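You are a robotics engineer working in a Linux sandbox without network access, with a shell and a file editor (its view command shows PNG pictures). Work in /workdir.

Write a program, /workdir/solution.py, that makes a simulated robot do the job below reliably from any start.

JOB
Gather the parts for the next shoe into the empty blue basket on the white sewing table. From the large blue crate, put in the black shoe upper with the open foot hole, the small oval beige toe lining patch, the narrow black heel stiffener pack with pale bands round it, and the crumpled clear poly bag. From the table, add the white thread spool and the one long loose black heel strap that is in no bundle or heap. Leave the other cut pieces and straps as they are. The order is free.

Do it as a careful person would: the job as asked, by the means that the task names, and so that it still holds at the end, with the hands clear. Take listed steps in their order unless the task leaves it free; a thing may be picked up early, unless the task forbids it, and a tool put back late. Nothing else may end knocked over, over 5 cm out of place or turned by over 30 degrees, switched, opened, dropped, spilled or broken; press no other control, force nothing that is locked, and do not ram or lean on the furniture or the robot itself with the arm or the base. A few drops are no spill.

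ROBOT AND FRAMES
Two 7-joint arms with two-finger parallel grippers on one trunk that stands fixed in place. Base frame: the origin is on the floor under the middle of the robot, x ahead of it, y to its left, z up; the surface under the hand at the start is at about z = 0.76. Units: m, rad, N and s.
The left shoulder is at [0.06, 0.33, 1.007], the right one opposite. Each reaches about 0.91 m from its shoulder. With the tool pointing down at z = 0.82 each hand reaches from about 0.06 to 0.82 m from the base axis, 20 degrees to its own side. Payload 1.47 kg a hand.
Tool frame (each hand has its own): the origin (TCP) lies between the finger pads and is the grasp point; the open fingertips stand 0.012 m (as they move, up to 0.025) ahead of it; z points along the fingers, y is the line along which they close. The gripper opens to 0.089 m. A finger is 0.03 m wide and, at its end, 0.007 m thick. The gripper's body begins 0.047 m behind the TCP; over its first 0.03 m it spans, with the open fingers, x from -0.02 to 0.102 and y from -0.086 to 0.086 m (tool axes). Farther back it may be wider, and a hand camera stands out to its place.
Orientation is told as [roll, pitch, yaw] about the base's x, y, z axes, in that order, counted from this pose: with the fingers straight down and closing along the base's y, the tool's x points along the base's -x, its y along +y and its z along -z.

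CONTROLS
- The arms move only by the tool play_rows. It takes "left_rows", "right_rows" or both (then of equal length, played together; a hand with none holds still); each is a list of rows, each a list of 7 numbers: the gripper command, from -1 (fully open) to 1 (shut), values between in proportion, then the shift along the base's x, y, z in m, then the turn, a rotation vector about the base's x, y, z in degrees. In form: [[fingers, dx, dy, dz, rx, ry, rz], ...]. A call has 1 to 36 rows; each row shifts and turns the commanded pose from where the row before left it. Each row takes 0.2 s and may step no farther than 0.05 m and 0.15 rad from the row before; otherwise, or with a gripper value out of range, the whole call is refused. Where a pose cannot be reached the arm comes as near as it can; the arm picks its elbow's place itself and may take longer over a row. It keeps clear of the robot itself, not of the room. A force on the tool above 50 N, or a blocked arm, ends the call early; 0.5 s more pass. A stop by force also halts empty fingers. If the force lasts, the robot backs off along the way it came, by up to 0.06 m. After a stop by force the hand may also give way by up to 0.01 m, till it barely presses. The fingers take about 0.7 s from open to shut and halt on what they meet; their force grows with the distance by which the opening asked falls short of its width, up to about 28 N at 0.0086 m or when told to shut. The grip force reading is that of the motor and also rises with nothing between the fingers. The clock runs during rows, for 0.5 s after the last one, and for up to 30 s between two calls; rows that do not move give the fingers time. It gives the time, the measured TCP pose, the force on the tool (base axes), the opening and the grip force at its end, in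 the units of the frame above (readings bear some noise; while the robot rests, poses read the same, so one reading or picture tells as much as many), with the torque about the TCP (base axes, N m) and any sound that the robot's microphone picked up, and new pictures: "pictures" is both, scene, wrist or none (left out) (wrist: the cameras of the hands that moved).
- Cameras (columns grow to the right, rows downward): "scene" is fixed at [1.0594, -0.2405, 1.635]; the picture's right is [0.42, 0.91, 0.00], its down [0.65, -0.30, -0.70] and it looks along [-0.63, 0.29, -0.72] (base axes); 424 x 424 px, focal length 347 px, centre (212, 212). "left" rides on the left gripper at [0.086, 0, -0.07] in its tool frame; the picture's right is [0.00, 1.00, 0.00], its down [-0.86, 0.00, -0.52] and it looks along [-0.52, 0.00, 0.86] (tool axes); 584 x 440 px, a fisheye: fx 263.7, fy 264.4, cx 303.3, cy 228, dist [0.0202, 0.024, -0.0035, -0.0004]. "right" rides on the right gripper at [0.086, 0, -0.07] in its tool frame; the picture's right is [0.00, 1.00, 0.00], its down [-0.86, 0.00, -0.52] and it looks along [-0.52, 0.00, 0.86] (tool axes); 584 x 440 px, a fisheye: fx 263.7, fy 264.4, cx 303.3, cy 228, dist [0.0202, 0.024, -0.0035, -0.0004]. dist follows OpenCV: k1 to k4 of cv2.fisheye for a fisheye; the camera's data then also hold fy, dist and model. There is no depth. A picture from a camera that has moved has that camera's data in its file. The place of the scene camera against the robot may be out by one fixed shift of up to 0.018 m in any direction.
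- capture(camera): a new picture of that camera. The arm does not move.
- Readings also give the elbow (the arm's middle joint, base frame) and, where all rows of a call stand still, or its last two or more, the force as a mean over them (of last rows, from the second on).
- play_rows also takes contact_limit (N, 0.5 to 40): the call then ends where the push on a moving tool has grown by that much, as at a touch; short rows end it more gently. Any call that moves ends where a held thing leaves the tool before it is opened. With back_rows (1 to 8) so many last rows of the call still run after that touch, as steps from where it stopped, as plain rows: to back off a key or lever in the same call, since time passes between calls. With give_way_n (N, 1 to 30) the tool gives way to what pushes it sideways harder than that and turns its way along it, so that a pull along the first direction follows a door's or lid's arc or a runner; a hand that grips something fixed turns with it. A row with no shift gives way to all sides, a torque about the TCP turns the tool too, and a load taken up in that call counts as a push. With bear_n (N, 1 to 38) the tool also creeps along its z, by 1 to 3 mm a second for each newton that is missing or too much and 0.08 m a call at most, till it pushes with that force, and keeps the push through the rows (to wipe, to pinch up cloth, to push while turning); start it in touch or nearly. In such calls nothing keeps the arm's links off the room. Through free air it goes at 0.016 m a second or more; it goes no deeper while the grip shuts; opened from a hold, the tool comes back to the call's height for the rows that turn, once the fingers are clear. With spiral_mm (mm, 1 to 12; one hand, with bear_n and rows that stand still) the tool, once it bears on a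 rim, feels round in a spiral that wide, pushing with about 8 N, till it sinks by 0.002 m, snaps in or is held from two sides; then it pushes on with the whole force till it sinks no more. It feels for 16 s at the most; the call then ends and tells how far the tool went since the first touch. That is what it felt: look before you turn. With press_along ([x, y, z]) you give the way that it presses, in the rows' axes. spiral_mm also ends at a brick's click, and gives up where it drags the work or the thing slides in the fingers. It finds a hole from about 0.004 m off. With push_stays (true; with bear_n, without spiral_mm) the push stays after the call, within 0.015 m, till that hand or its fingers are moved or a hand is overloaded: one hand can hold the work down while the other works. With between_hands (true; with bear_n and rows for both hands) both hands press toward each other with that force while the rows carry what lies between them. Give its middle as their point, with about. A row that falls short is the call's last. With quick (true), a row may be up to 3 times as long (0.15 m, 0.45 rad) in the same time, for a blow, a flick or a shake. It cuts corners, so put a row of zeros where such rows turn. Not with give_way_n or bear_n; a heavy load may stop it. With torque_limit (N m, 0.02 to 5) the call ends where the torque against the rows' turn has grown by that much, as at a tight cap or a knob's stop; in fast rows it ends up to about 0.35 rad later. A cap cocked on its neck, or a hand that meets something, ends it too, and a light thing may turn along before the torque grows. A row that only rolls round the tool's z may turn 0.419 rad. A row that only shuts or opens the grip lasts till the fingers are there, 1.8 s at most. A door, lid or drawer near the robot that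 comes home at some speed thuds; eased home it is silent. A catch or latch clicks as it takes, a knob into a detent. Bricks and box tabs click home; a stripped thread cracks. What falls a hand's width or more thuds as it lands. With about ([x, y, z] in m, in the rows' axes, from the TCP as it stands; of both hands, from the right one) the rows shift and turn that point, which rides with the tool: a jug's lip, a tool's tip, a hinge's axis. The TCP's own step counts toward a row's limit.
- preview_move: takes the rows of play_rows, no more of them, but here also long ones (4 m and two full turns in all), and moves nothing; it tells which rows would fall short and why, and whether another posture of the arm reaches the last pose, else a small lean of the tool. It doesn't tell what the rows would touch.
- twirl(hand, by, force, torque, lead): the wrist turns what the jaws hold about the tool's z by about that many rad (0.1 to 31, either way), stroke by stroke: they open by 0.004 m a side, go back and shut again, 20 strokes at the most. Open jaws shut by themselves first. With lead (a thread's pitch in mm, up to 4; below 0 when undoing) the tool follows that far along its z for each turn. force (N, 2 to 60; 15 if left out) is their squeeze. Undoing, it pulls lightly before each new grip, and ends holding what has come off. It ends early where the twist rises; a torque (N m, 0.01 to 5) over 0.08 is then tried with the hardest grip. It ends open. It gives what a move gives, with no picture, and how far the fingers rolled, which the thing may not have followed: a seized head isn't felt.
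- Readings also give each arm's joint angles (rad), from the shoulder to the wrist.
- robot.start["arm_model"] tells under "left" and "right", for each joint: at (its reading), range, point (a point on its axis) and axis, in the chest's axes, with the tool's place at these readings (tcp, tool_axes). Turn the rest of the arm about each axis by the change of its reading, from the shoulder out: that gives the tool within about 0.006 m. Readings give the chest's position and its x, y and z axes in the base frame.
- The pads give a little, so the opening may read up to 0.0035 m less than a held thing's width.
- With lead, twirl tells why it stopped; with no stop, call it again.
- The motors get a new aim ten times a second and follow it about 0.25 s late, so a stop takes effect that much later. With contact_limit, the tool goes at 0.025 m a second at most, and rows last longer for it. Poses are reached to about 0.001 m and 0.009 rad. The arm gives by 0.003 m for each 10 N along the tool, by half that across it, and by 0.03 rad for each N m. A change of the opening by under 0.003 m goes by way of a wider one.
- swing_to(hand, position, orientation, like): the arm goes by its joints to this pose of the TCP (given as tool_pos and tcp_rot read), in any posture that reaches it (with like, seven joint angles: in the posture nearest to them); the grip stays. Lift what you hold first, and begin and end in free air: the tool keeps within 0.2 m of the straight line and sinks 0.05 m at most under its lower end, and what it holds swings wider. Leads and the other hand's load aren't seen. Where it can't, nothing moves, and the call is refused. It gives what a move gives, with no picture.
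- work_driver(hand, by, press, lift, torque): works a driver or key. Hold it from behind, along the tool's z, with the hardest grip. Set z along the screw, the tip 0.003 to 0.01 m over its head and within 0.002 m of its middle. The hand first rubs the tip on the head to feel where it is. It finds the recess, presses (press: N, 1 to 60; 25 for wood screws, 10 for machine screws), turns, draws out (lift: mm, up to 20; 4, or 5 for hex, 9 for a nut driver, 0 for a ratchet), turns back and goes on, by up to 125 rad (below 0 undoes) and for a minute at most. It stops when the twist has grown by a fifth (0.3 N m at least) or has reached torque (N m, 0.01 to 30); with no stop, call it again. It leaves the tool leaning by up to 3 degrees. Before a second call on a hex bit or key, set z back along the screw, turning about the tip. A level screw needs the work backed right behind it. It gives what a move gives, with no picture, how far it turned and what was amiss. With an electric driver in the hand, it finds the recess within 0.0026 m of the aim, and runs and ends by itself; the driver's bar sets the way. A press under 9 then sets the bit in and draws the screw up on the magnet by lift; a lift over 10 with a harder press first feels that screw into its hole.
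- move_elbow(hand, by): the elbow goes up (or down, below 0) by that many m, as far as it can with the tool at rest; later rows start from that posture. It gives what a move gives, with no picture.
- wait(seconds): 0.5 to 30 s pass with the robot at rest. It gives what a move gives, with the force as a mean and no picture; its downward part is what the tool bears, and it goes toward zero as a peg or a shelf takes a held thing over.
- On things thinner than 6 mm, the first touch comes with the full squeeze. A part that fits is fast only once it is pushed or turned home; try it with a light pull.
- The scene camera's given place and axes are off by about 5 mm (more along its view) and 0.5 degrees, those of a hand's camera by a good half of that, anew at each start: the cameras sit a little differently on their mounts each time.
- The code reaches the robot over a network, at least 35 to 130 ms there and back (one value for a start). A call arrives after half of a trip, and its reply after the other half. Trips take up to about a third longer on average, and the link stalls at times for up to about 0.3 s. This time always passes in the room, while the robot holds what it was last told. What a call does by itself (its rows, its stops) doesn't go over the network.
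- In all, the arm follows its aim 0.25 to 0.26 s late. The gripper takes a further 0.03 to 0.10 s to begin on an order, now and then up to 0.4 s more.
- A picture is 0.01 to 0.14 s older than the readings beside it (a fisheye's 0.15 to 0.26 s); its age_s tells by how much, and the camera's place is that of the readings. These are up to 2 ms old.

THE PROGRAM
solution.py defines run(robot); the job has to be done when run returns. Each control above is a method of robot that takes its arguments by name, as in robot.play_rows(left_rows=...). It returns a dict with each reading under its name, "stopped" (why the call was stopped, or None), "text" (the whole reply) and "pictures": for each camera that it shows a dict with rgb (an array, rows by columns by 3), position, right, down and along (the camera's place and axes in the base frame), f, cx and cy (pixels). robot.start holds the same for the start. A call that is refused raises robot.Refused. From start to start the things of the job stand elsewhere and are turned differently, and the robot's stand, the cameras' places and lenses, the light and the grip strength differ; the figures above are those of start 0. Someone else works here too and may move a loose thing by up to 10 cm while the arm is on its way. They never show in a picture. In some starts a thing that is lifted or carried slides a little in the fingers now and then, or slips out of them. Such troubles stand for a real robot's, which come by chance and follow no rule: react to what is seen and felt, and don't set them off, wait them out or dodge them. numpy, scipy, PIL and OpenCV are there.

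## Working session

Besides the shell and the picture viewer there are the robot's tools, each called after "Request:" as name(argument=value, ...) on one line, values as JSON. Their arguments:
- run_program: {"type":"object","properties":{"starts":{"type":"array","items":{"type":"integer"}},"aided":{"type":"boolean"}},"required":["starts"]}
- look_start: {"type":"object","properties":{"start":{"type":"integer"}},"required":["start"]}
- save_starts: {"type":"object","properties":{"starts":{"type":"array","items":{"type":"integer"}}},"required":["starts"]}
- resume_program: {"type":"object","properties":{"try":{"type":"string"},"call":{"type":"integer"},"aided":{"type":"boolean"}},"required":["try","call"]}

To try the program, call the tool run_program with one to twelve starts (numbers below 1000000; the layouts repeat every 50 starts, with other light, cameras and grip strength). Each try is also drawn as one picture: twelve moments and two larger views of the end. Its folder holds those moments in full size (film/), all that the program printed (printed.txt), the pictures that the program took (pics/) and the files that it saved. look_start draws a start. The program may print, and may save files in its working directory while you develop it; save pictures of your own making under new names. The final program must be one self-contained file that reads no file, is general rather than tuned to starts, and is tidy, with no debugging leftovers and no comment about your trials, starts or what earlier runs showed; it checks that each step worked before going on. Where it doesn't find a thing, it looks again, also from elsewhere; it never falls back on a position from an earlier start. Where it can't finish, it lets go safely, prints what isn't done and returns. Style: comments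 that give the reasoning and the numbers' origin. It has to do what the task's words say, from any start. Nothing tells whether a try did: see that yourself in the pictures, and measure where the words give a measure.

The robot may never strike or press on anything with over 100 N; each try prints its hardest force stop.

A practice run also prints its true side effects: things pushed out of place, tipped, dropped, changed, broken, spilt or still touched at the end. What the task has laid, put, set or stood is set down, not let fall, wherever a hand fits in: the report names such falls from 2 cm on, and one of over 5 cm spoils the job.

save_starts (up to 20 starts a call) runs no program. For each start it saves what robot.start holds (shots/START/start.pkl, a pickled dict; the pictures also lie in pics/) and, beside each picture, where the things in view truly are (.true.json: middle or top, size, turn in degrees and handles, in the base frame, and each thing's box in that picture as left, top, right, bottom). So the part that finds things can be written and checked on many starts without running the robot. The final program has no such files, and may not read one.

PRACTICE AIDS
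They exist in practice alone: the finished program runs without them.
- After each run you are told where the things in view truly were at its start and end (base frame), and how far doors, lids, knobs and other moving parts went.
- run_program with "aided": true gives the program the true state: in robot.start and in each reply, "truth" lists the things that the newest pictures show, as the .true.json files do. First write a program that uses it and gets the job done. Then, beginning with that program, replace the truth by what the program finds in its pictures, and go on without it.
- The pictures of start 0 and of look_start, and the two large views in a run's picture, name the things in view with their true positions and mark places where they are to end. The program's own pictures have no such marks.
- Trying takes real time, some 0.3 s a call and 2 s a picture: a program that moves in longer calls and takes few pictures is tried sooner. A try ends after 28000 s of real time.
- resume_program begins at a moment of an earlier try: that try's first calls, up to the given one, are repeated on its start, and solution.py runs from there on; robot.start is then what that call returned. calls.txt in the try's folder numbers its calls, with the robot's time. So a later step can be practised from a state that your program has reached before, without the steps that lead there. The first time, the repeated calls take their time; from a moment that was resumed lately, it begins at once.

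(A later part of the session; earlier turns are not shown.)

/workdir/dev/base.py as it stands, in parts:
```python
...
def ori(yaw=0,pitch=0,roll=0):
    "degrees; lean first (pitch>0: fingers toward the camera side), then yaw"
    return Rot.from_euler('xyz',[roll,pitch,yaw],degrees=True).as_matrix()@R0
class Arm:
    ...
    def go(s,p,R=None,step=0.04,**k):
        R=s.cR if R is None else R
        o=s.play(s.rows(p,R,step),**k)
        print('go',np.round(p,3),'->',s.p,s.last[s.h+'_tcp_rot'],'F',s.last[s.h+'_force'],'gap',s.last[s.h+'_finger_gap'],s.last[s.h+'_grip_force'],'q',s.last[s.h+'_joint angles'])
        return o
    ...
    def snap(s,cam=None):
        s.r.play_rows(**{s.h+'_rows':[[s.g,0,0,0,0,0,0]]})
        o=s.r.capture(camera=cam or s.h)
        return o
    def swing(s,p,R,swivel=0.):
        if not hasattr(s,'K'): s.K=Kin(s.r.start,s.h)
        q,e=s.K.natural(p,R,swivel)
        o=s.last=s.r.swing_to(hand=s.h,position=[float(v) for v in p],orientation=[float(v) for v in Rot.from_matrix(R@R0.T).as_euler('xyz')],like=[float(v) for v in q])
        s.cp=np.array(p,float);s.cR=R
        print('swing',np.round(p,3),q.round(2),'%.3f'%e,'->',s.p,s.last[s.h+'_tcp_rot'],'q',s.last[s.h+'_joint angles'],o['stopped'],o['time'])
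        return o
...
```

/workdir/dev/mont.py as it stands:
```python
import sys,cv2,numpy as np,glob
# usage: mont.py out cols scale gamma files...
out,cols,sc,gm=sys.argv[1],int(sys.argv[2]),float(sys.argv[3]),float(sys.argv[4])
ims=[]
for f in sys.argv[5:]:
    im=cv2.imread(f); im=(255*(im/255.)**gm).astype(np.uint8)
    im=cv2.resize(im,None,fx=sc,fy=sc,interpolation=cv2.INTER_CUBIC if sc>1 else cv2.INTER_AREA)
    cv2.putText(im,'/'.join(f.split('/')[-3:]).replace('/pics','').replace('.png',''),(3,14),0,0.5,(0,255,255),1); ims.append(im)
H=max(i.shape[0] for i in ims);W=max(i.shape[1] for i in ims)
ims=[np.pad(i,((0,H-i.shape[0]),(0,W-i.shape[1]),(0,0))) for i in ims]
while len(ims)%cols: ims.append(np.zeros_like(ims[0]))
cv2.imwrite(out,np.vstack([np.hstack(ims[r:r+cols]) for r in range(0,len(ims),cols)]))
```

```bash
cd /workdir; D=$(ls -d runs/* | tail -1); echo $D; cut -c1-220 $D/printed.txt | sed 's/ q \[.*//' | grep -v insole;  python3 dev/mont.py viz/a.png 5 0.66 0.7 $(ls $D/pics/*_left.png | tail -n +2)
```

```text
runs/006_start0
swing [ 0.25 -0.58  1.15] [-0.92 -0.51  0.    1.99 -0.    1.66  2.22] 0.000 -> [ 0.2496 -0.58    1.1498] [0.002, -0.003, 0.002]
weigh [0.5, -0.4, -0.1] [0.01, -0.01, 0.03] 0.0887
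swing [0.715 0.247 0.82 ] [-0.05  0.83  0.27  1.28 -0.23  1.06 -2.9 ] 0.000 -> [0.7153 0.247  0.8201] [-0.002, 0.002, -0.004]
go [0.715 0.258 0.75 ] -> [0.7138 0.2583 0.7486] [0.0, 0.002, -0.002] F [0.7, -1.2, -0.8] gap 0.0887 0.0
     {'name': 'black heel stiffener pack', 'centre': [0.679, 0.247, 0.689], 'size': [0.066, 0.19, 0.06], 'yaw': -90.0, 'tilt': 0, 'foot_top_z': [0.659, 0.719]}
   wall 17 sim 11.6
touch [0.7147 0.2576 0.7274] F [0.3, 0.3, 0.9] T [-0.03, 0.0, -0.03] True 13.6
     {'name': 'black heel stiffener pack', 'centre': [0.679, 0.247, 0.689], 'size': [0.066, 0.19, 0.06], 'yaw': -90.0, 'tilt': 0, 'foot_top_z': [0.659, 0.719]}
   wall 23 sim 13.6
touch [0.7146 0.2677 0.7276] F [1.3, -1.7, 0.8] T [-0.11, 0.01, 0.08] False 14.6
touch [0.7145 0.2684 0.7263] F [0.0, 0.9, 0.0] T [0.03, -0.03, 0.01] True 15.7
     {'name': 'black heel stiffener pack', 'centre': [0.678, 0.256, 0.689], 'size': [0.066, 0.19, 0.06], 'yaw': -87.0, 'tilt': 0, 'foot_top_z': [0.659, 0.719]}
   wall 34 sim 15.7
grip 0.05 -> 0.0674 27.9 F [0.3, -0.9, 5.0] [0.7163 0.2668 0.7292]
     {'name': 'black heel stiffener pack', 'centre': [0.678, 0.264, 0.689], 'size': [0.066, 0.19, 0.06], 'yaw': -85.0, 'tilt': 0, 'foot_top_z': [0.659, 0.719]}
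     {'name': 'empty poly bag', 'centre': [0.772, 0.343, 0.678], 'corners': [[0.839, 0.398, 0.673], [0.706, 0.393, 0.685], [0.699, 0.302, 0.666], [0.836, 0.287, 0.66]], 'top_z': 0.713}
   wall 43 sim 17.2
go [0.715 0.265 0.8  ] -> [0.7153 0.2633 0.8016] [0.0, -0.002, -0.002] F [-0.3, 0.9, -3.0] gap 0.0658 27.9
weigh [-0.3, 0.5, -3.0] [-0.02, -0.12, -0.03] 0.0658
     {'name': 'toe lining patch', 'centre': [0.645, 0.258, 0.775], 'corners': [[0.694, 0.233, 0.788], [0.686, 0.288, 0.782], [0.599, 0.281, 0.763], [0.601, 0.229, 0.768]], 'top_z': 0.789}
     {'name': 'black heel stiffener pack', 'centre': [0.683, 0.26, 0.752], 'size': [0.066, 0.19, 0.06], 'yaw': -90.0, 'tilt': 14, 'foot_top_z': [0.699, 0.805]}
     {'name': 'empty poly bag', 'centre': [0.769, 0.344, 0.678], 'corners': [[0.838, 0.398, 0.675], [0.706, 0.398, 0.682], [0.695, 0.307, 0.663], [0.831, 0.283, 0.662]], 'top_z': 0.713}
   wall 54 sim 18.8
go [0.7   0.265 0.95 ] -> [0.6988 0.2628 0.9507] [0.0, 0.0, -0.003] F [-0.4, -0.2, -4.9] gap 0.0658 28.2
go [0.55 0.1  0.98] -> [0.5504 0.0976 0.9811] [-0.004, 0.002, -0.154] F [0.7, 0.0, -3.4] gap 0.0658 28.1
go [ 0.44 -0.2   0.95] -> [ 0.4429 -0.2005  0.9489] [0.002, 0.004, -0.155] F [0.1, 1.1, -3.2] gap 0.0658 28.5
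     {'name': 'toe lining patch', 'centre': [0.372, -0.194, 0.923], 'corners': [[0.417, -0.171, 0.93], [0.33, -0.164, 0.911], [0.323, -0.216, 0.916], [0.417, -0.227, 0.936]], 'top_z': 0.936}
     {'name': 'black heel stiffener pack', 'centre': [0.41, -0.198, 0.9], 'size': [0.066, 0.19, 0.06], 'yaw': -99.0, 'tilt': 13, 'foot_top_z': [0.848, 0.952]}
   wall 73 sim 27.1
go [ 0.44 -0.2   0.85] -> [ 0.4405 -0.2011  0.8507] [-0.002, 0.0, -0.156] F [0.4, -0.8, -1.1] gap 0.0658 27.6
touch [ 0.441  -0.2014  0.8493] F [-0.5, -0.9, -3.8] T [0.01, -0.14, 0.01] True 29.3
     {'name': 'toe lining patch', 'centre': [0.369, -0.195, 0.829], 'corners': [[0.415, -0.171, 0.833], [0.326, -0.163, 0.823], [0.32, -0.216, 0.825], [0.414, -0.228, 0.837]], 'top_z': 0.837}
     {'name': 'black heel stiffener pack', 'centre': [0.405, -0.197, 0.803], 'size': [0.066, 0.19, 0.06], 'yaw': -98.0, 'tilt': 7, 'foot_top_z': [0.76, 0.846]}
   wall 81 sim 29.3
grip 0.085 -> 0.0849 0.1 F [0.0, 0.2, 0.3] [ 0.4409 -0.2022  0.8495]
go [ 0.44 -0.2   0.95] -> [ 0.4387 -0.1972  0.9483] [-0.002, -0.002, -0.156] F [0.7, 0.2, 0.3] gap 0.0849 0.0
     {'name': 'toe lining patch', 'centre': [0.374, -0.199, 0.82], 'corners': [[0.42, -0.175, 0.82], [0.331, -0.168, 0.82], [0.325, -0.22, 0.82], [0.42, -0.231, 0.82]], 'top_z': 0.82}
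     {'name': 'black heel stiffener pack', 'centre': [0.408, -0.199, 0.79], 'size': [0.066, 0.19, 0.06], 'yaw': -98.0, 'tilt': 0, 'foot_top_z': [0.76, 0.82]}
   wall 86 sim 31.8
go [0.55 0.3  0.95] -> [0.5506 0.3027 0.9513] [-0.002, 0.002, 1.295] F [1.1, -0.5, 0.2] gap 0.0849 0.1
grip 0.055 -> 0.0546 0.0 F [0.4, 0.1, -0.6] [0.5498 0.3027 0.9506]
go [0.572 0.452 0.85 ] -> [0.5727 0.4505 0.8513] [0.004, 0.0, 1.292] F [-0.2, -0.1, 1.1] gap 0.0546 0.1
go [0.572 0.452 0.73 ] -> [0.5736 0.4529 0.732 ] [0.002, -0.002, 1.292] F [-0.1, 0.4, 0.6] gap 0.0546 0.0
     {'name': 'shoe upper', 'centre': [0.536, 0.453, 0.674], 'corners': [[0.585, 0.568, 0.66], [0.55, 0.577, 0.66], [0.49, 0.373, 0.66], [0.535, 0.361, 0.66]], 'top_z': 0.691}
   wall 98 sim 39.1
touch [0.5732 0.4547 0.6813] F [-0.6, 1.0, 0.0] T [-0.02, -0.01, -0.01] True 42.1
     {'name': 'shoe upper', 'centre': [0.536, 0.453, 0.675], 'corners': [[0.585, 0.568, 0.66], [0.551, 0.577, 0.66], [0.49, 0.373, 0.66], [0.535, 0.361, 0.66]], 'top_z': 0.691}
   wall 107 sim 42.1
STOP None []
pinch [0.573  0.4548 0.6837] [1.0, -0.7, 0.9] 0.0013 28.2 None
     {'name': 'shoe upper', 'centre': [0.547, 0.446, 0.686], 'corners': [[0.578, 0.569, 0.681], [0.543, 0.572, 0.684], [0.517, 0.357, 0.672], [0.551, 0.346, 0.671]], 'top_z': 0.707}
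   wall 119 sim 44.4
go [0.572 0.452 0.8  ] -> [0.5699 0.452  0.7962] [0.002, 0.0, 1.292] F [0.2, 0.0, -0.4] gap 0.0013 27.6
weigh [-0.2, -0.3, -0.4] [-0.01, 0.04, -0.01] 0.0013
     {'name': 'shoe upper', 'centre': [0.545, 0.443, 0.798], 'corners': [[0.573, 0.567, 0.793], [0.548, 0.577, 0.796], [0.518, 0.353, 0.786], [0.551, 0.343, 0.785]], 'top_z': 0.819}
   wall 137 sim 46.2
go [0.572 0.4   0.98 ] -> [0.5726 0.4015 0.979 ] [0.002, 0.0, 1.292] F [0.8, 0.0, -0.8] gap 0.0013 27.8
go [0.55 0.1  0.98] -> [0.5497 0.0993 0.9763] [0.003, -0.175, -0.16] F [-0.2, -0.3, 0.8] gap 0.0013 28.5
STOP None ['left hand out of reach, approached as far as the arm can: row 16 (row 16: the arm is stretched; short by 0.026 m and 0.0 rad)']
go [ 0.4  -0.33  0.95] -> [ 0.408  -0.3045  0.9512] [0.003, -0.176, -0.159] F [0.6, -0.3, 0.3] gap 0.0013 28.0
     {'name': 'shoe upper', 'centre': [0.394, -0.28, 0.95], 'corners': [[0.521, -0.289, 0.967], [0.526, -0.263, 0.968], [0.304, -0.268, 0.924], [0.3, -0.302, 0.923]], 'top_z': 0.977}
   wall 183 sim 56.1
go [ 0.4  -0.33  0.84] -> [ 0.401  -0.3314  0.8396] [-0.002, -0.176, -0.159] F [-0.7, -0.2, 0.0] gap 0.0013 27.9
touch [ 0.4005 -0.3304  0.836 ] F [-1.0, -0.8, 1.1] T [0.09, 0.02, 0.03] True 59.2
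     {'name': 'shoe upper', 'centre': [0.383, -0.309, 0.851], 'corners': [[0.498, -0.312, 0.847], [0.51, -0.277, 0.868], [0.284, -0.308, 0.841], [0.286, -0.311, 0.829]], 'top_z': 0.878}
   wall 199 sim 59.2
grip 0.04 -> 0.0396 0.1 F [0.1, -0.3, 0.9] [ 0.4009 -0.3311  0.8338]
STOP None ['left hand out of reach, approached as far as the arm can: row 1 (row 1: the arm is stretched; short by 0.018 m and 0.0 rad)']
go [ 0.4  -0.33  0.95] -> [ 0.4009 -0.3307  0.856 ] [0.0, -0.178, -0.157] F [0.2, -0.2, 1.0] gap 0.0396 0.0
     {'name': 'shoe upper', 'centre': [0.389, -0.303, 0.815], 'corners': [[0.519, -0.28, 0.825], [0.52, -0.277, 0.833], [0.29, -0.297, 0.808], [0.296, -0.305, 0.799]], 'top_z': 0.872}
   wall 215 sim 62.4
go [0.62 0.3  0.95] -> [0.6138 0.2993 0.9459] [0.0, -0.344, 0.084] F [-0.7, 0.4, -0.2] gap 0.0396 0.1
grip 0.07 -> 0.0695 0.1 F [-0.8, 0.3, -0.3] [0.6146 0.2999 0.9472]
go [0.7  0.33 0.8 ] -> [0.6988 0.3313 0.8004] [0.0, -0.346, 0.084] F [0.3, 0.1, -1.1] gap 0.0695 0.1
go [0.73 0.33 0.74] -> [0.7274 0.332  0.7385] [0.0, -0.344, 0.082] F [0.0, 0.3, -0.1] gap 0.0695 0.0
     {'name': 'empty poly bag', 'centre': [0.769, 0.344, 0.678], 'corners': [[0.838, 0.398, 0.675], [0.706, 0.398, 0.682], [0.695, 0.307, 0.663], [0.831, 0.283, 0.662]], 'top_z': 0.713}
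   wall 247 sim 72.7
touch [0.7428 0.3315 0.6831] F [-0.1, 0.0, 1.8] T [-0.04, 0.0, -0.02] True 76.4
     {'name': 'empty poly bag', 'centre': [0.782, 0.345, 0.667], 'corners': [[0.857, 0.3, 0.68], [0.841, 0.408, 0.661], [0.708, 0.378, 0.66], [0.721, 0.286, 0.662]], 'top_z': 0.694}
   wall 265 sim 76.4
grip 0 -> 0.002 10.1 F [-0.9, 0.4, 6.9] [0.7447 0.3323 0.6879]
     {'name': 'empty poly bag', 'centre': [0.777, 0.342, 0.675], 'corners': [[0.832, 0.296, 0.684], [0.825, 0.4, 0.675], [0.72, 0.353, 0.668], [0.718, 0.322, 0.671]], 'top_z': 0.713}
   wall 303 sim 82.2
go [0.7  0.33 0.74] -> [0.7002 0.3297 0.7382] [0.0, -0.347, 0.085] F [0.3, 0.9, -0.2] gap 0.002 9.7
go [0.66 0.33 0.85] -> [0.6585 0.3275 0.848 ] [0.0, -0.347, 0.085] F [0.5, -0.1, 0.4] gap 0.002 10.1
weigh [-0.4, -0.1, -0.4] [0.0, 0.0, 0.03] 0.002
     {'name': 'empty poly bag', 'centre': [0.69, 0.337, 0.834], 'corners': [[0.736, 0.39, 0.845], [0.634, 0.349, 0.827], [0.632, 0.318, 0.832], [0.75, 0.302, 0.834]], 'top_z': 0.873}
   wall 337 sim 86.2
go [0.62 0.3  0.98] -> [0.6209 0.2977 0.9771] [0.0, -0.347, 0.085] F [0.5, 0.1, 0.0] gap 0.002 9.9
go [0.55 0.1  0.98] -> [0.5483 0.0991 0.9788] [0.002, -0.351, -0.155] F [-0.5, -0.4, -0.3] gap 0.002 9.8
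go [ 0.4  -0.28  0.95] -> [ 0.4007 -0.2789  0.9485] [0.002, -0.351, -0.155] F [0.5, 0.2, 0.6] gap 0.002 10.0
     {'name': 'shoe upper', 'centre': [0.464, -0.036, 0.849], 'corners': [[0.539, -0.008, 0.867], [0.396, -0.003, 0.806], [0.399, -0.056, 0.867], [0.561, -0.093, 0.814]], 'top_z': 0.876}
     {'name': 'toe lining patch', 'centre': [0.379, -0.056, 0.82], 'corners': [[0.435, -0.064, 0.82], [0.408, -0.014, 0.82], [0.326, -0.049, 0.82], [0.345, -0.098, 0.82]], 'top_z': 0.82}
     {'name': 'black heel stiffener pack', 'centre': [0.41, -0.047, 0.79], 'size': [0.066, 0.19, 0.06], 'yaw': -71.0, 'tilt': 0, 'foot_top_z': [0.76, 0.82]}
     {'name': 'empty poly bag', 'centre': [0.434, -0.277, 0.935], 'corners': [[0.491, -0.233, 0.943], [0.385, -0.251, 0.925], [0.372, -0.281, 0.932], [0.486, -0.323, 0.935]], 'top_z': 0.973}
   wall 382 sim 95.8
go [ 0.4  -0.28  0.88] -> [ 0.4014 -0.2812  0.8778] [0.002, -0.351, -0.155] F [0.4, 0.1, 0.2] gap 0.002 9.3
touch [ 0.3983 -0.2809  0.8312] F [-0.2, 0.7, 0.3] T [-0.01, 0.02, 0.02] True 100.7
     {'name': 'shoe upper', 'centre': [0.465, -0.036, 0.849], 'corners': [[0.541, -0.008, 0.867], [0.397, -0.003, 0.806], [0.4, -0.056, 0.867], [0.562, -0.093, 0.814]], 'top_z': 0.876}
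     {'name': 'toe lining patch', 'centre': [0.379, -0.056, 0.82], 'corners': [[0.435, -0.064, 0.82], [0.408, -0.014, 0.82], [0.326, -0.049, 0.82], [0.345, -0.098, 0.82]], 'top_z': 0.82}
     {'name': 'black heel stiffener pack', 'centre': [0.41, -0.047, 0.79], 'size': [0.066, 0.19, 0.06], 'yaw': -71.0, 'tilt': 0, 'foot_top_z': [0.76, 0.82]}
     {'name': 'empty poly bag', 'centre': [0.432, -0.275, 0.818], 'corners': [[0.496, -0.292, 0.81], [0.487, -0.224, 0.81], [0.385, -0.252, 0.805], [0.376, -0.289, 0.81]], 'top_z': 0.858}
   wall 418 sim 100.7
grip 0.07 -> 0.0702 0.0 F [-0.3, 0.0, 0.8] [ 0.3984 -0.2799  0.8319]
go [ 0.4  -0.28  0.95] -> [ 0.4019 -0.2784  0.9496] [0.002, -0.349, -0.155] F [0.2, -0.8, 0.1] gap 0.0702 0.1
     {'name': 'shoe upper', 'centre': [0.465, -0.036, 0.849], 'corners': [[0.54, -0.008, 0.867], [0.396, -0.003, 0.806], [0.4, -0.056, 0.867], [0.561, -0.093, 0.814]], 'top_z': 0.877}
     {'name': 'toe lining patch', 'centre': [0.379, -0.056, 0.82], 'corners': [[0.435, -0.064, 0.82], [0.408, -0.014, 0.82], [0.326, -0.049, 0.82], [0.345, -0.098, 0.82]], 'top_z': 0.82}
     {'name': 'black heel stiffener pack', 'centre': [0.41, -0.047, 0.79], 'size': [0.066, 0.19, 0.06], 'yaw': -71.0, 'tilt': 0, 'foot_top_z': [0.76, 0.82]}
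     {'name': 'empty poly bag', 'centre': [0.43, -0.275, 0.782], 'corners': [[0.498, -0.282, 0.8], [0.449, -0.201, 0.786], [0.377, -0.274, 0.776], [0.386, -0.313, 0.774]], 'top_z': 0.819}
   wall 436 sim 103.5
```

View /workdir/viz/a.png

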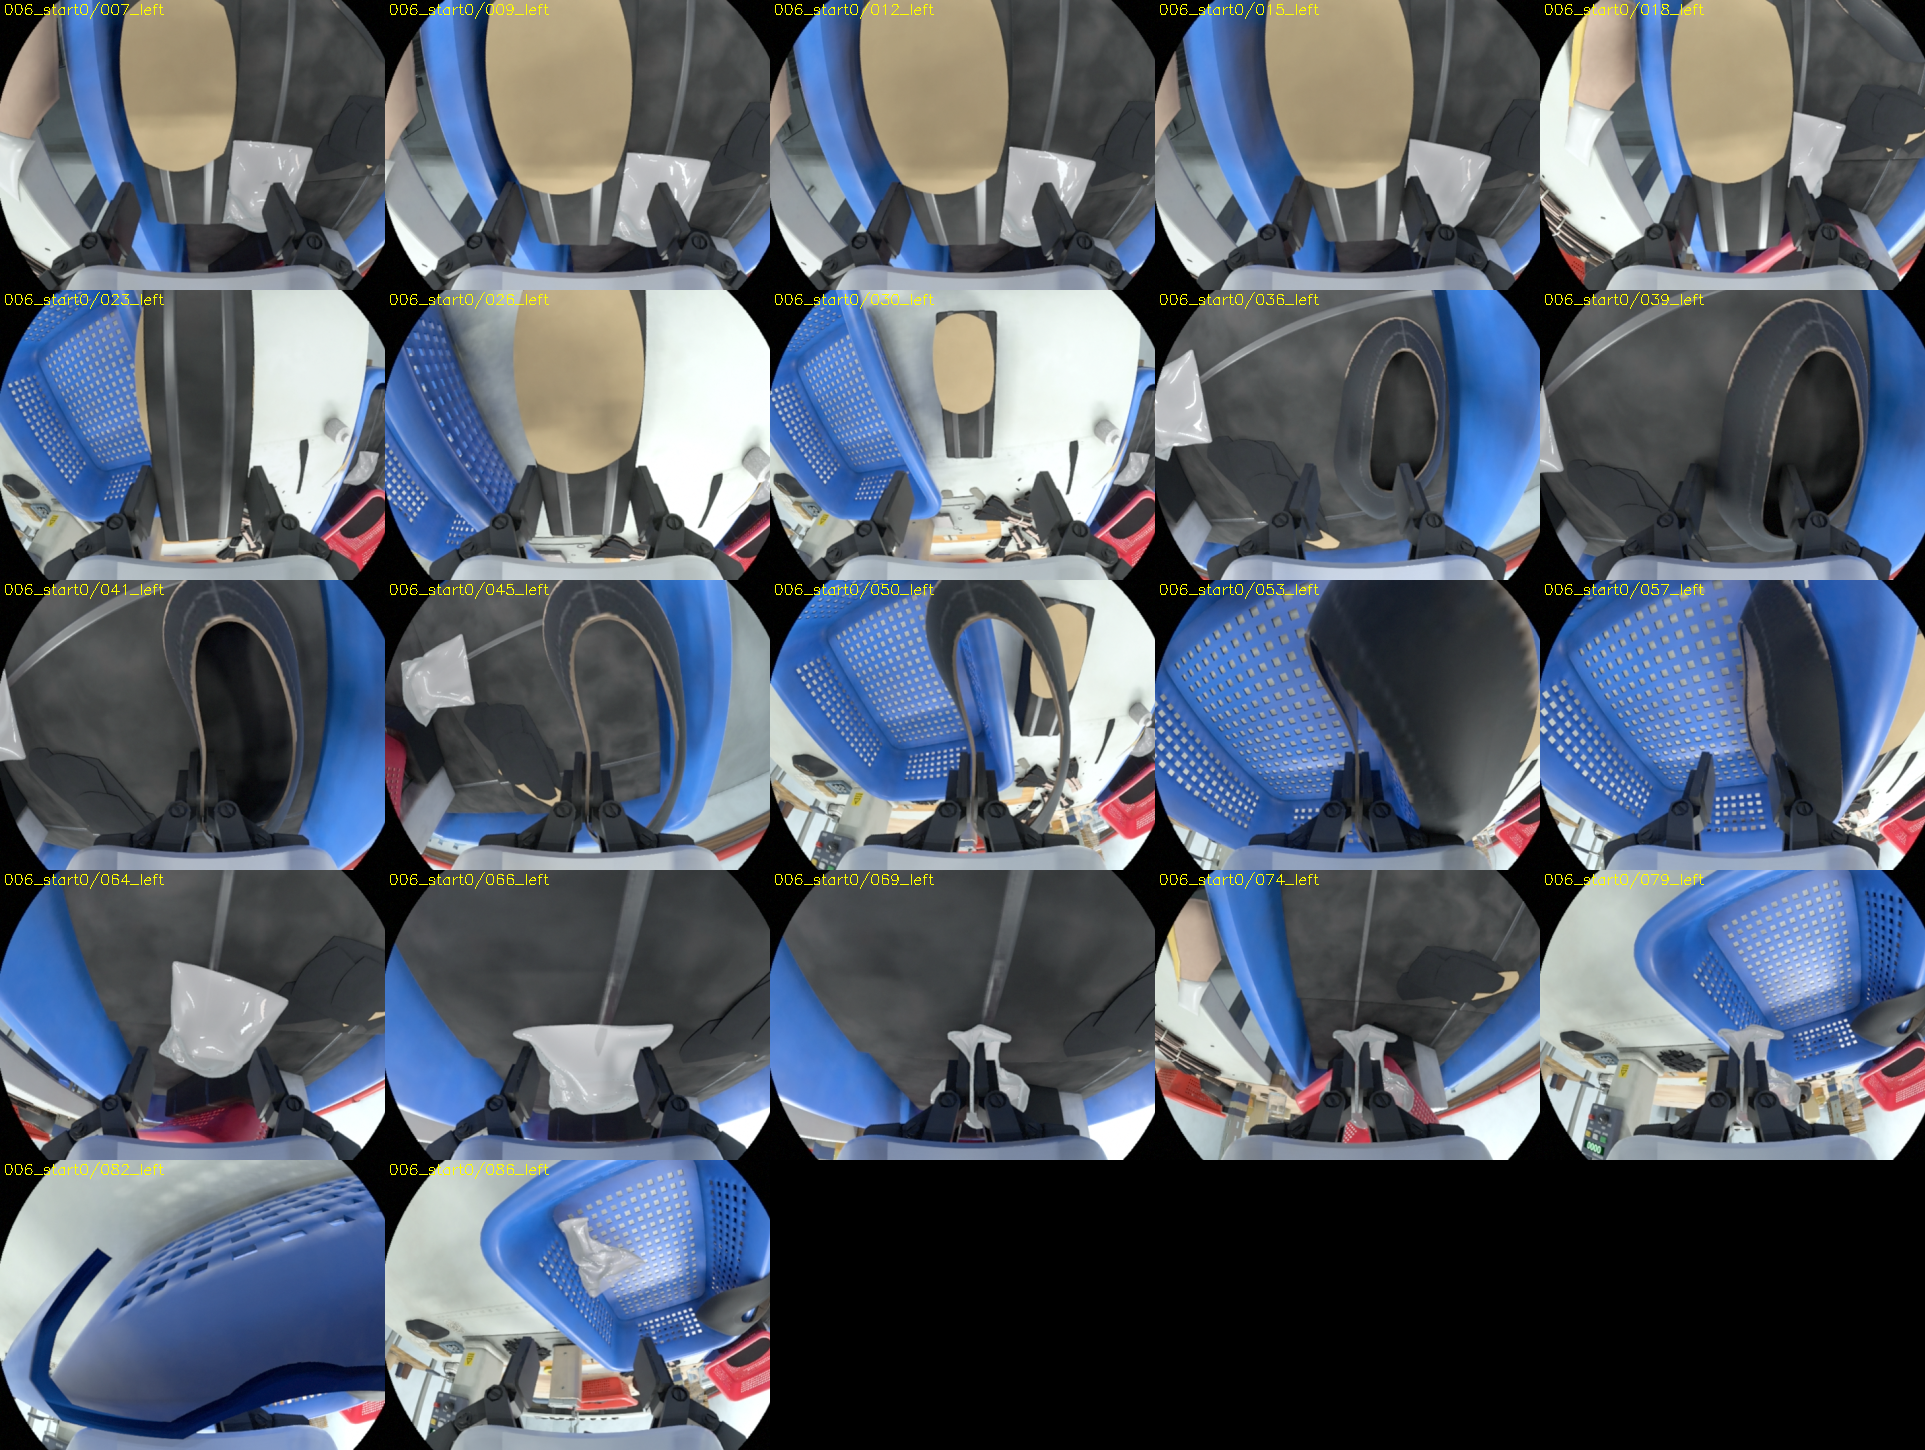

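```bash
cd /workdir; cat dev/base.py dev/kin.py > solution.py; cat >> solution.py <<'E'
import time,json
def aim(cam_pos,target):
    "tool pose whose camera sits at cam_pos and looks at target, upright"
    d=np.array(target)-cam_pos; yaw=np.degrees(np.arctan2(d[1],d[0])); off=np.degrees(np.arctan2(np.hypot(d[0],d[1]),-d[2]))
    R=ori(yaw,23-off); return np.array(cam_pos)-R@[0.086,0,-0.07],R
def run(robot):
    t0=time.time()
    L=Arm(robot,'left');Rr=Arm(robot,'right')
    T={t['name']:t for t in robot.start['truth']}
    json.dump(T,open('truth.json','w'))
    b=np.array(T['blue basket']['centre']); off=np.r_[np.array(T['black heel stiffener pack']['centre'][:2])-[0.679,0.247],0]
    Rr.swing(*aim(np.array([0.30,min(-0.40,b[1]-0.33),1.25]),b))
    L.swing((0.58,0.40,1.02),ori(20,10)); L.snap()
    L.go(np.array((0.68,0.33,0.82))+off,ori(15,-20)); L.snap()
    L.go(np.array((0.57,0.46,0.80))+off,ori(74,0)); L.snap()
    L.go(np.array((0.66,0.25,0.82))+off,ori(180,0)); L.snap()
    L.go((0.62,0.15,1.0),ori(180,0))
    L.go((0.62,0.03,1.0),ori(180,0)); L.snap()
    Rr.snap()
    s=np.array(T['white thread spool']['centre']); r=np.hypot(s[0]-0.06,s[1]-0.33)
    L.go((s[0],s[1],0.89),ori(170,max(0,(r-0.69)*250))); L.snap()
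    print('wall',time.time()-t0)
E
```

```text
(no output)
```

Request:
run_program(starts=[52,53,104,155,60,113,65,71,122,158,78,162], aided=true)

```text
start 52: the program ran to its end; ended at 29 s after 22 calls; force stops 0; side effects: none; picture: runs/007_start52/film.png
truly, at the start (base frame, m): shoe upper middle [0.536, 0.403, 0.674]; blue basket middle [0.359, -0.079, 0.813], turned 7.0 degrees; toe lining patch middle [0.648, 0.194, 0.719]; black heel stiffener pack middle [0.679, 0.197, 0.689], turned -90.0 degrees; empty poly bag middle [0.78, 0.28, 0.676]; white thread spool middle [0.698, -0.021, 0.786], turned -148.0 degrees; long loose heel strap middle [0.616, -0.054, 0.761]
truly, at the end (base frame, m): shoe upper middle [0.536, 0.403, 0.674]; blue basket middle [0.359, -0.079, 0.813], turned 7.0 degrees; toe lining patch middle [0.648, 0.194, 0.719]; black heel stiffener pack middle [0.679, 0.197, 0.689], turned -90.0 degrees; empty poly bag middle [0.78, 0.28, 0.676]; white thread spool middle [0.698, -0.021, 0.786], turned -148.0 degrees; long loose heel strap middle [0.616, -0.054, 0.761]; pink-lined heel strap middle [0.735, -0.103, 0.776]; pink-lined heel strap middle [0.732, -0.101, 0.773]; banded heel strap middle [0.733, -0.101, 0.767]; pink-lined heel strap middle [0.732, -0.105, 0.77]; pink-lined heel strap middle [0.734, -0.103, 0.764]; pink-lined heel strap middle [0.732, -0.119, 0.778]; banded heel strap middle [0.743, -0.115, 0.776]; pink-lined heel strap middle [0.729, -0.103, 0.762]; pink-lined heel strap middle [0.735, -0.116, 0.773]
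truly, parts that move: pre-tension knob turns from -60 (shut) to 60 (open) degrees: 0 at the start, 0 to 0 on the way, 0 at the end; thread tension knob turns from -60 (shut) to 60 (open) degrees: 0 at the start, 0 to 0 on the way, 0 at the end; presser lifter turns from 0 (shut) to 60 (open) degrees: -0 at the start, -0 to -0 on the way, -0 at the end; eye guard turns from 0 (shut) to 80 (open) degrees: 0 at the start, 0 to 0 on the way, 0 at the end
swing [ 0.318 -0.31   1.204] [-0.11 -0.64 -0.04  1.94  0.24  1.83  1.67] 0.000 -> [ 0.3177 -0.3098  1.2035] [-0.002, -0.255, 1.396] q [-0.127, -0.644, -0.03, 1.939, 0.244, 1.833, 1.658] None 5.6
swing [0.58 0.4  1.02] [-0.15  0.32  0.    1.46  0.03  1.54 -2.95] 0.000 -> [0.5804 0.3999 1.0202] [0.002, 0.171, 0.349] q [-0.168, 0.314, 0.024, 1.459, 0.024, 1.536, -2.939] None 8.0
go [0.68 0.28 0.82] -> [0.6806 0.2815 0.8203] [-0.004, -0.349, 0.264] F [0.5, 0.5, -0.1] gap 0.0888 0.1 q [0.094, 0.51, -0.003, 1.911, -0.293, 0.408, -2.536]
go [0.57 0.41 0.8 ] -> [0.569  0.4101 0.8004] [-0.005, 0.0, 1.292] F [0.7, -0.7, 0.5] gap 0.0888 0.1 q [-0.017, 0.387, -0.145, 2.058, 0.089, 0.696, -2.068]
go [0.66 0.2  0.82] -> [0.6596 0.2012 0.8201] [0.001, -0.002, -3.14] F [-0.5, 0.2, -0.2] gap 0.0888 0.2 q [0.517, 0.681, -0.389, 1.566, 0.298, 0.956, 0.035]
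go [0.62 0.15 1.  ] -> [0.6186 0.1491 0.9997] [0.002, -0.002, 3.14] F [-0.2, 0.6, -0.3] gap 0.0888 0.1 q [0.625, 0.417, -0.405, 1.433, 0.168, 1.326, 0.208]
go [0.62 0.03 1.  ] -> [0.6196 0.0299 0.9994] [0.0, 0.0, 3.14] F [0.2, 0.8, -0.2] gap 0.0888 0.0 q [0.693, 0.621, -0.328, 1.112, 0.19, 1.436, 0.396]
go [ 0.698 -0.021  0.89 ] -> [ 0.6983 -0.0192  0.89  ] [0.003, 0.163, 2.969] F [0.2, 0.1, -0.8] gap 0.0888 0.1 q [0.67, 0.935, -0.311, 0.935, 0.218, 1.145, 0.251]
wall 62.15740418434143

start 53: the program ran to its end; ended at 29 s after 22 calls; force stops 0; side effects: none; picture: runs/007_start53/film.png
truly, at the start (base frame, m): shoe upper middle [0.586, 0.403, 0.674]; blue basket middle [0.464, -0.059, 0.813], turned -3.0 degrees; toe lining patch middle [0.698, 0.194, 0.719]; black heel stiffener pack middle [0.729, 0.197, 0.689], turned -90.0 degrees; empty poly bag middle [0.83, 0.28, 0.676]; white thread spool middle [0.766, -0.023, 0.786], turned -13.0 degrees; long loose heel strap middle [0.666, -0.054, 0.762]
truly, at the end (base frame, m): shoe upper middle [0.586, 0.403, 0.674]; blue basket middle [0.464, -0.059, 0.813], turned -3.0 degrees; toe lining patch middle [0.698, 0.194, 0.719]; black heel stiffener pack middle [0.729, 0.197, 0.689], turned -90.0 degrees; empty poly bag middle [0.83, 0.28, 0.676]; white thread spool middle [0.766, -0.023, 0.786], turned -13.0 degrees; long loose heel strap middle [0.666, -0.054, 0.762]; pink-lined heel strap middle [0.785, -0.103, 0.776]; pink-lined heel strap middle [0.782, -0.101, 0.773]; banded heel strap middle [0.783, -0.101, 0.767]; pink-lined heel strap middle [0.782, -0.105, 0.77]; rubber band middle [0.823, -0.096, 0.77]; banded heel strap middle [0.793, -0.115, 0.776]; pink-lined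 heel strap middle [0.784, -0.103, 0.764]; pink-lined heel strap middle [0.782, -0.119, 0.778]; pink-lined heel strap middle [0.779, -0.103, 0.762]
truly, parts that move: pre-tension knob turns from -60 (shut) to 60 (open) degrees: 0 at the start, 0 to 0 on the way, 0 at the end; thread tension knob turns from -60 (shut) to 60 (open) degrees: 0 at the start, 0 to 0 on the way, 0 at the end; presser lifter turns from 0 (shut) to 60 (open) degrees: -0 at the start, -0 to -0 on the way, -0 at the end
swing [ 0.345 -0.307  1.21 ] [-0.13 -0.63 -0.03  1.94  0.28  1.73  1.92] 0.000 -> [ 0.3449 -0.3063  1.2098] [0.002, -0.309, 1.122] q [-0.171, -0.63, -0.009, 1.941, 0.297, 1.74, 1.904] None 5.8
swing [0.58 0.4  1.02] [-0.15  0.32  0.    1.46  0.03  1.54 -2.95] 0.000 -> [0.5805 0.4007 1.02  ] [0.002, 0.175, 0.351] q [-0.161, 0.316, 0.012, 1.457, 0.03, 1.539, -2.943] None 8.8
go [0.73 0.28 0.82] -> [0.7287 0.2808 0.8205] [-0.004, -0.349, 0.265] F [0.9, 1.2, 0.9] gap 0.0889 0.1 q [0.098, 0.646, -0.007, 1.682, -0.237, 0.496, -2.594]
go [0.62 0.41 0.8 ] -> [0.6188 0.4095 0.8007] [-0.005, -0.002, 1.292] F [-0.5, -0.1, 0.2] gap 0.0889 0.1 q [-0.007, 0.524, -0.15, 1.84, 0.106, 0.78, -2.063]
go [0.71 0.2  0.82] -> [0.707  0.2011 0.8184] [0.002, -0.002, -3.138] F [0.0, 0.1, -1.2] gap 0.0889 0.1 q [0.471, 0.859, -0.419, 1.276, 0.36, 1.082, 0.016]
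go [0.62 0.15 1.  ] -> [0.6185 0.1516 0.9977] [0.003, 0.0, 3.142] F [-0.6, -0.3, -0.6] gap 0.0889 0.1 q [0.667, 0.421, -0.464, 1.443, 0.194, 1.319, 0.188]
go [0.62 0.03 1.  ] -> [0.6206 0.0262 0.9998] [0.002, 0.0, -3.14] F [0.4, 0.4, -0.4] gap 0.0889 0.0 q [0.747, 0.648, -0.419, 1.087, 0.251, 1.456, 0.375]
go [ 0.766 -0.023  0.89 ] -> [ 0.7646 -0.0222  0.8899] [0.002, 0.433, 2.969] F [0.7, 1.2, 0.5] gap 0.0889 0.0 q [0.684, 1.0, -0.377, 0.949, 0.227, 0.82, 0.246]
wall 64.50295567512512

start 104: the program ran to its end; ended at 34 s after 22 calls; force stops 0; side effects: none; picture: runs/007_start104/film.png
truly, at the start (base frame, m): shoe upper middle [0.586, 0.503, 0.674]; blue basket middle [0.43, -0.05, 0.813], turned -90.0 degrees; toe lining patch middle [0.698, 0.294, 0.719]; black heel stiffener pack middle [0.729, 0.297, 0.689], turned -90.0 degrees; empty poly bag middle [0.83, 0.38, 0.676]; white thread spool middle [0.627, 0.116, 0.786], turned 22.0 degrees; long loose heel strap middle [0.666, 0.046, 0.761]; eye guard middle [0.723, -0.313, 0.988], turned to 0.0 degrees (shut 0.0, open 80.0); pre-tension knob middle [0.704, -0.377, 1.115], turned to 0.0 degrees (shut -60.0, open 60.0); thread tension knob middle [0.701, -0.378, 1.062], turned to 0.0 degrees (shut -60.0, open 60.0); needle bar middle [0.772, -0.312, 1.016], slid to 0.0 (shut 0.0, open 0.032)
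truly, at the end (base frame, m): shoe upper middle [0.586, 0.503, 0.674]; blue basket middle [0.43, -0.05, 0.813], turned -90.0 degrees; toe lining patch middle [0.698, 0.294, 0.719]; black heel stiffener pack middle [0.729, 0.297, 0.689], turned -90.0 degrees; empty poly bag middle [0.83, 0.38, 0.676]; white thread spool middle [0.627, 0.116, 0.786], turned 22.0 degrees; long loose heel strap middle [0.666, 0.046, 0.761]; strap snippet middle [0.729, 0.011, 0.761]; strap snippet middle [0.706, -0.014, 0.761]; pink-lined heel strap middle [0.782, -0.001, 0.773]; pink-lined heel strap middle [0.785, -0.003, 0.776]; pink-lined heel strap middle [0.782, -0.005, 0.77]; banded heel strap middle [0.783, -0.001, 0.767]; strap snippet middle [0.789, 0.027, 0.761]; pink-lined heel strap middle [0.779, -0.003, 0.762]; pink-lined heel strap middle [0.784, -0.003, 0.764]
truly, parts that move: eye guard turns from 0 (shut) to 80 (open) degrees: 0 at the start, 0 to 0 on the way, 0 at the end; pre-tension knob turns from -60 (shut) to 60 (open) degrees: 0 at the start, 0 to 0 on the way, 0 at the end; thread tension knob turns from -60 (shut) to 60 (open) degrees: 0 at the start, 0 to 0 on the way, 0 at the end; needle bar slides from 0 (shut) to 32 (open) mm: 0 at the start, 0 to 0 on the way, 0 at the end; presser lifter turns from 0 (shut) to 60 (open) degrees: -0 at the start, -0 to -0 on the way, -0 at the end; stitch length dial turns from -60 (shut) to 60 (open) degrees: 0 at the start, 0 to 0 on the way, 0 at the end
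swing [ 0.336 -0.303  1.209] [-0.11 -0.64 -0.04  1.94  0.28  1.76  1.85] 0.000 -> [ 0.3355 -0.3038  1.2092] [0.0, -0.303, 1.213] q [-0.138, -0.639, -0.026, 1.941, 0.288, 1.768, 1.836] None 5.7
swing [0.58 0.4  1.02] [-0.15  0.32  0.    1.46  0.03  1.54 -2.95] 0.000 -> [0.5799 0.3998 1.0198] [0.003, 0.176, 0.349] q [-0.182, 0.318, 0.04, 1.457, 0.019, 1.541, -2.936] None 12.7
go [0.73 0.38 0.82] -> [0.7278 0.3808 0.8208] [0.0, -0.347, 0.26] F [0.2, -0.5, 0.2] gap 0.089 0.1 q [-0.056, 0.637, -0.012, 1.705, -0.133, 0.461, -2.838]
go [0.62 0.51 0.8 ] -> [0.6186 0.509  0.8013] [-0.003, -0.005, 1.293] F [0.5, -0.6, 0.1] gap 0.089 0.0 q [-0.164, 0.588, -0.169, 1.735, 0.126, 0.824, -2.238]
go [0.71 0.3  0.82] -> [0.7077 0.2982 0.8206] [0.0, 0.0, -3.138] F [-0.1, 0.2, 0.2] gap 0.089 0.1 q [0.375, 0.826, -0.476, 1.349, 0.394, 1.063, -0.157]
go [0.62 0.15 1.  ] -> [0.6186 0.1494 1.0002] [0.0, 0.0, -3.14] F [0.1, 0.0, -0.6] gap 0.089 0.0 q [0.696, 0.431, -0.501, 1.431, 0.206, 1.332, 0.187]
go [0.62 0.03 1.  ] -> [0.6178 0.0288 1.0002] [0.002, 0.0, -3.142] F [0.3, 0.8, -0.3] gap 0.089 0.1 q [0.775, 0.634, -0.459, 1.117, 0.269, 1.447, 0.361]
go [0.627 0.116 0.89 ] -> [0.625  0.1152 0.8897] [-0.002, -0.002, 2.967] F [0.1, -0.3, 0.0] gap 0.089 0.1 q [0.703, 0.564, -0.433, 1.548, 0.253, 1.089, 0.035]
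wall 68.30617928504944

start 155: the program ran to its end; ended at 29 s after 22 calls; force stops 0; side effects: none; picture: runs/007_start155/film.png
truly, at the start (base frame, m): shoe upper middle [0.586, 0.403, 0.674]; blue basket middle [0.431, -0.204, 0.813], turned 2.0 degrees; toe lining patch middle [0.698, 0.194, 0.719]; black heel stiffener pack middle [0.729, 0.197, 0.689], turned -90.0 degrees; empty poly bag middle [0.83, 0.28, 0.676]; white thread spool middle [0.635, -0.019, 0.786], turned -156.0 degrees; long loose heel strap middle [0.666, -0.054, 0.761]
truly, at the end (base frame, m): shoe upper middle [0.586, 0.403, 0.674]; blue basket middle [0.431, -0.204, 0.813], turned 2.0 degrees; toe lining patch middle [0.698, 0.194, 0.719]; black heel stiffener pack middle [0.729, 0.197, 0.689], turned -90.0 degrees; empty poly bag middle [0.83, 0.28, 0.676]; white thread spool middle [0.635, -0.019, 0.786], turned -156.0 degrees; long loose heel strap middle [0.666, -0.054, 0.761]; strap snippet middle [0.729, -0.089, 0.761]; strap snippet middle [0.706, -0.114, 0.761]; pink-lined heel strap middle [0.782, -0.101, 0.773]; pink-lined heel strap middle [0.785, -0.103, 0.776]; pink-lined heel strap middle [0.782, -0.105, 0.77]; banded heel strap middle [0.783, -0.101, 0.767]; strap snippet middle [0.666, -0.175, 0.761]; pink-lined heel strap middle [0.779, -0.103, 0.762]; pink-lined heel strap middle [0.784, -0.103, 0.764]
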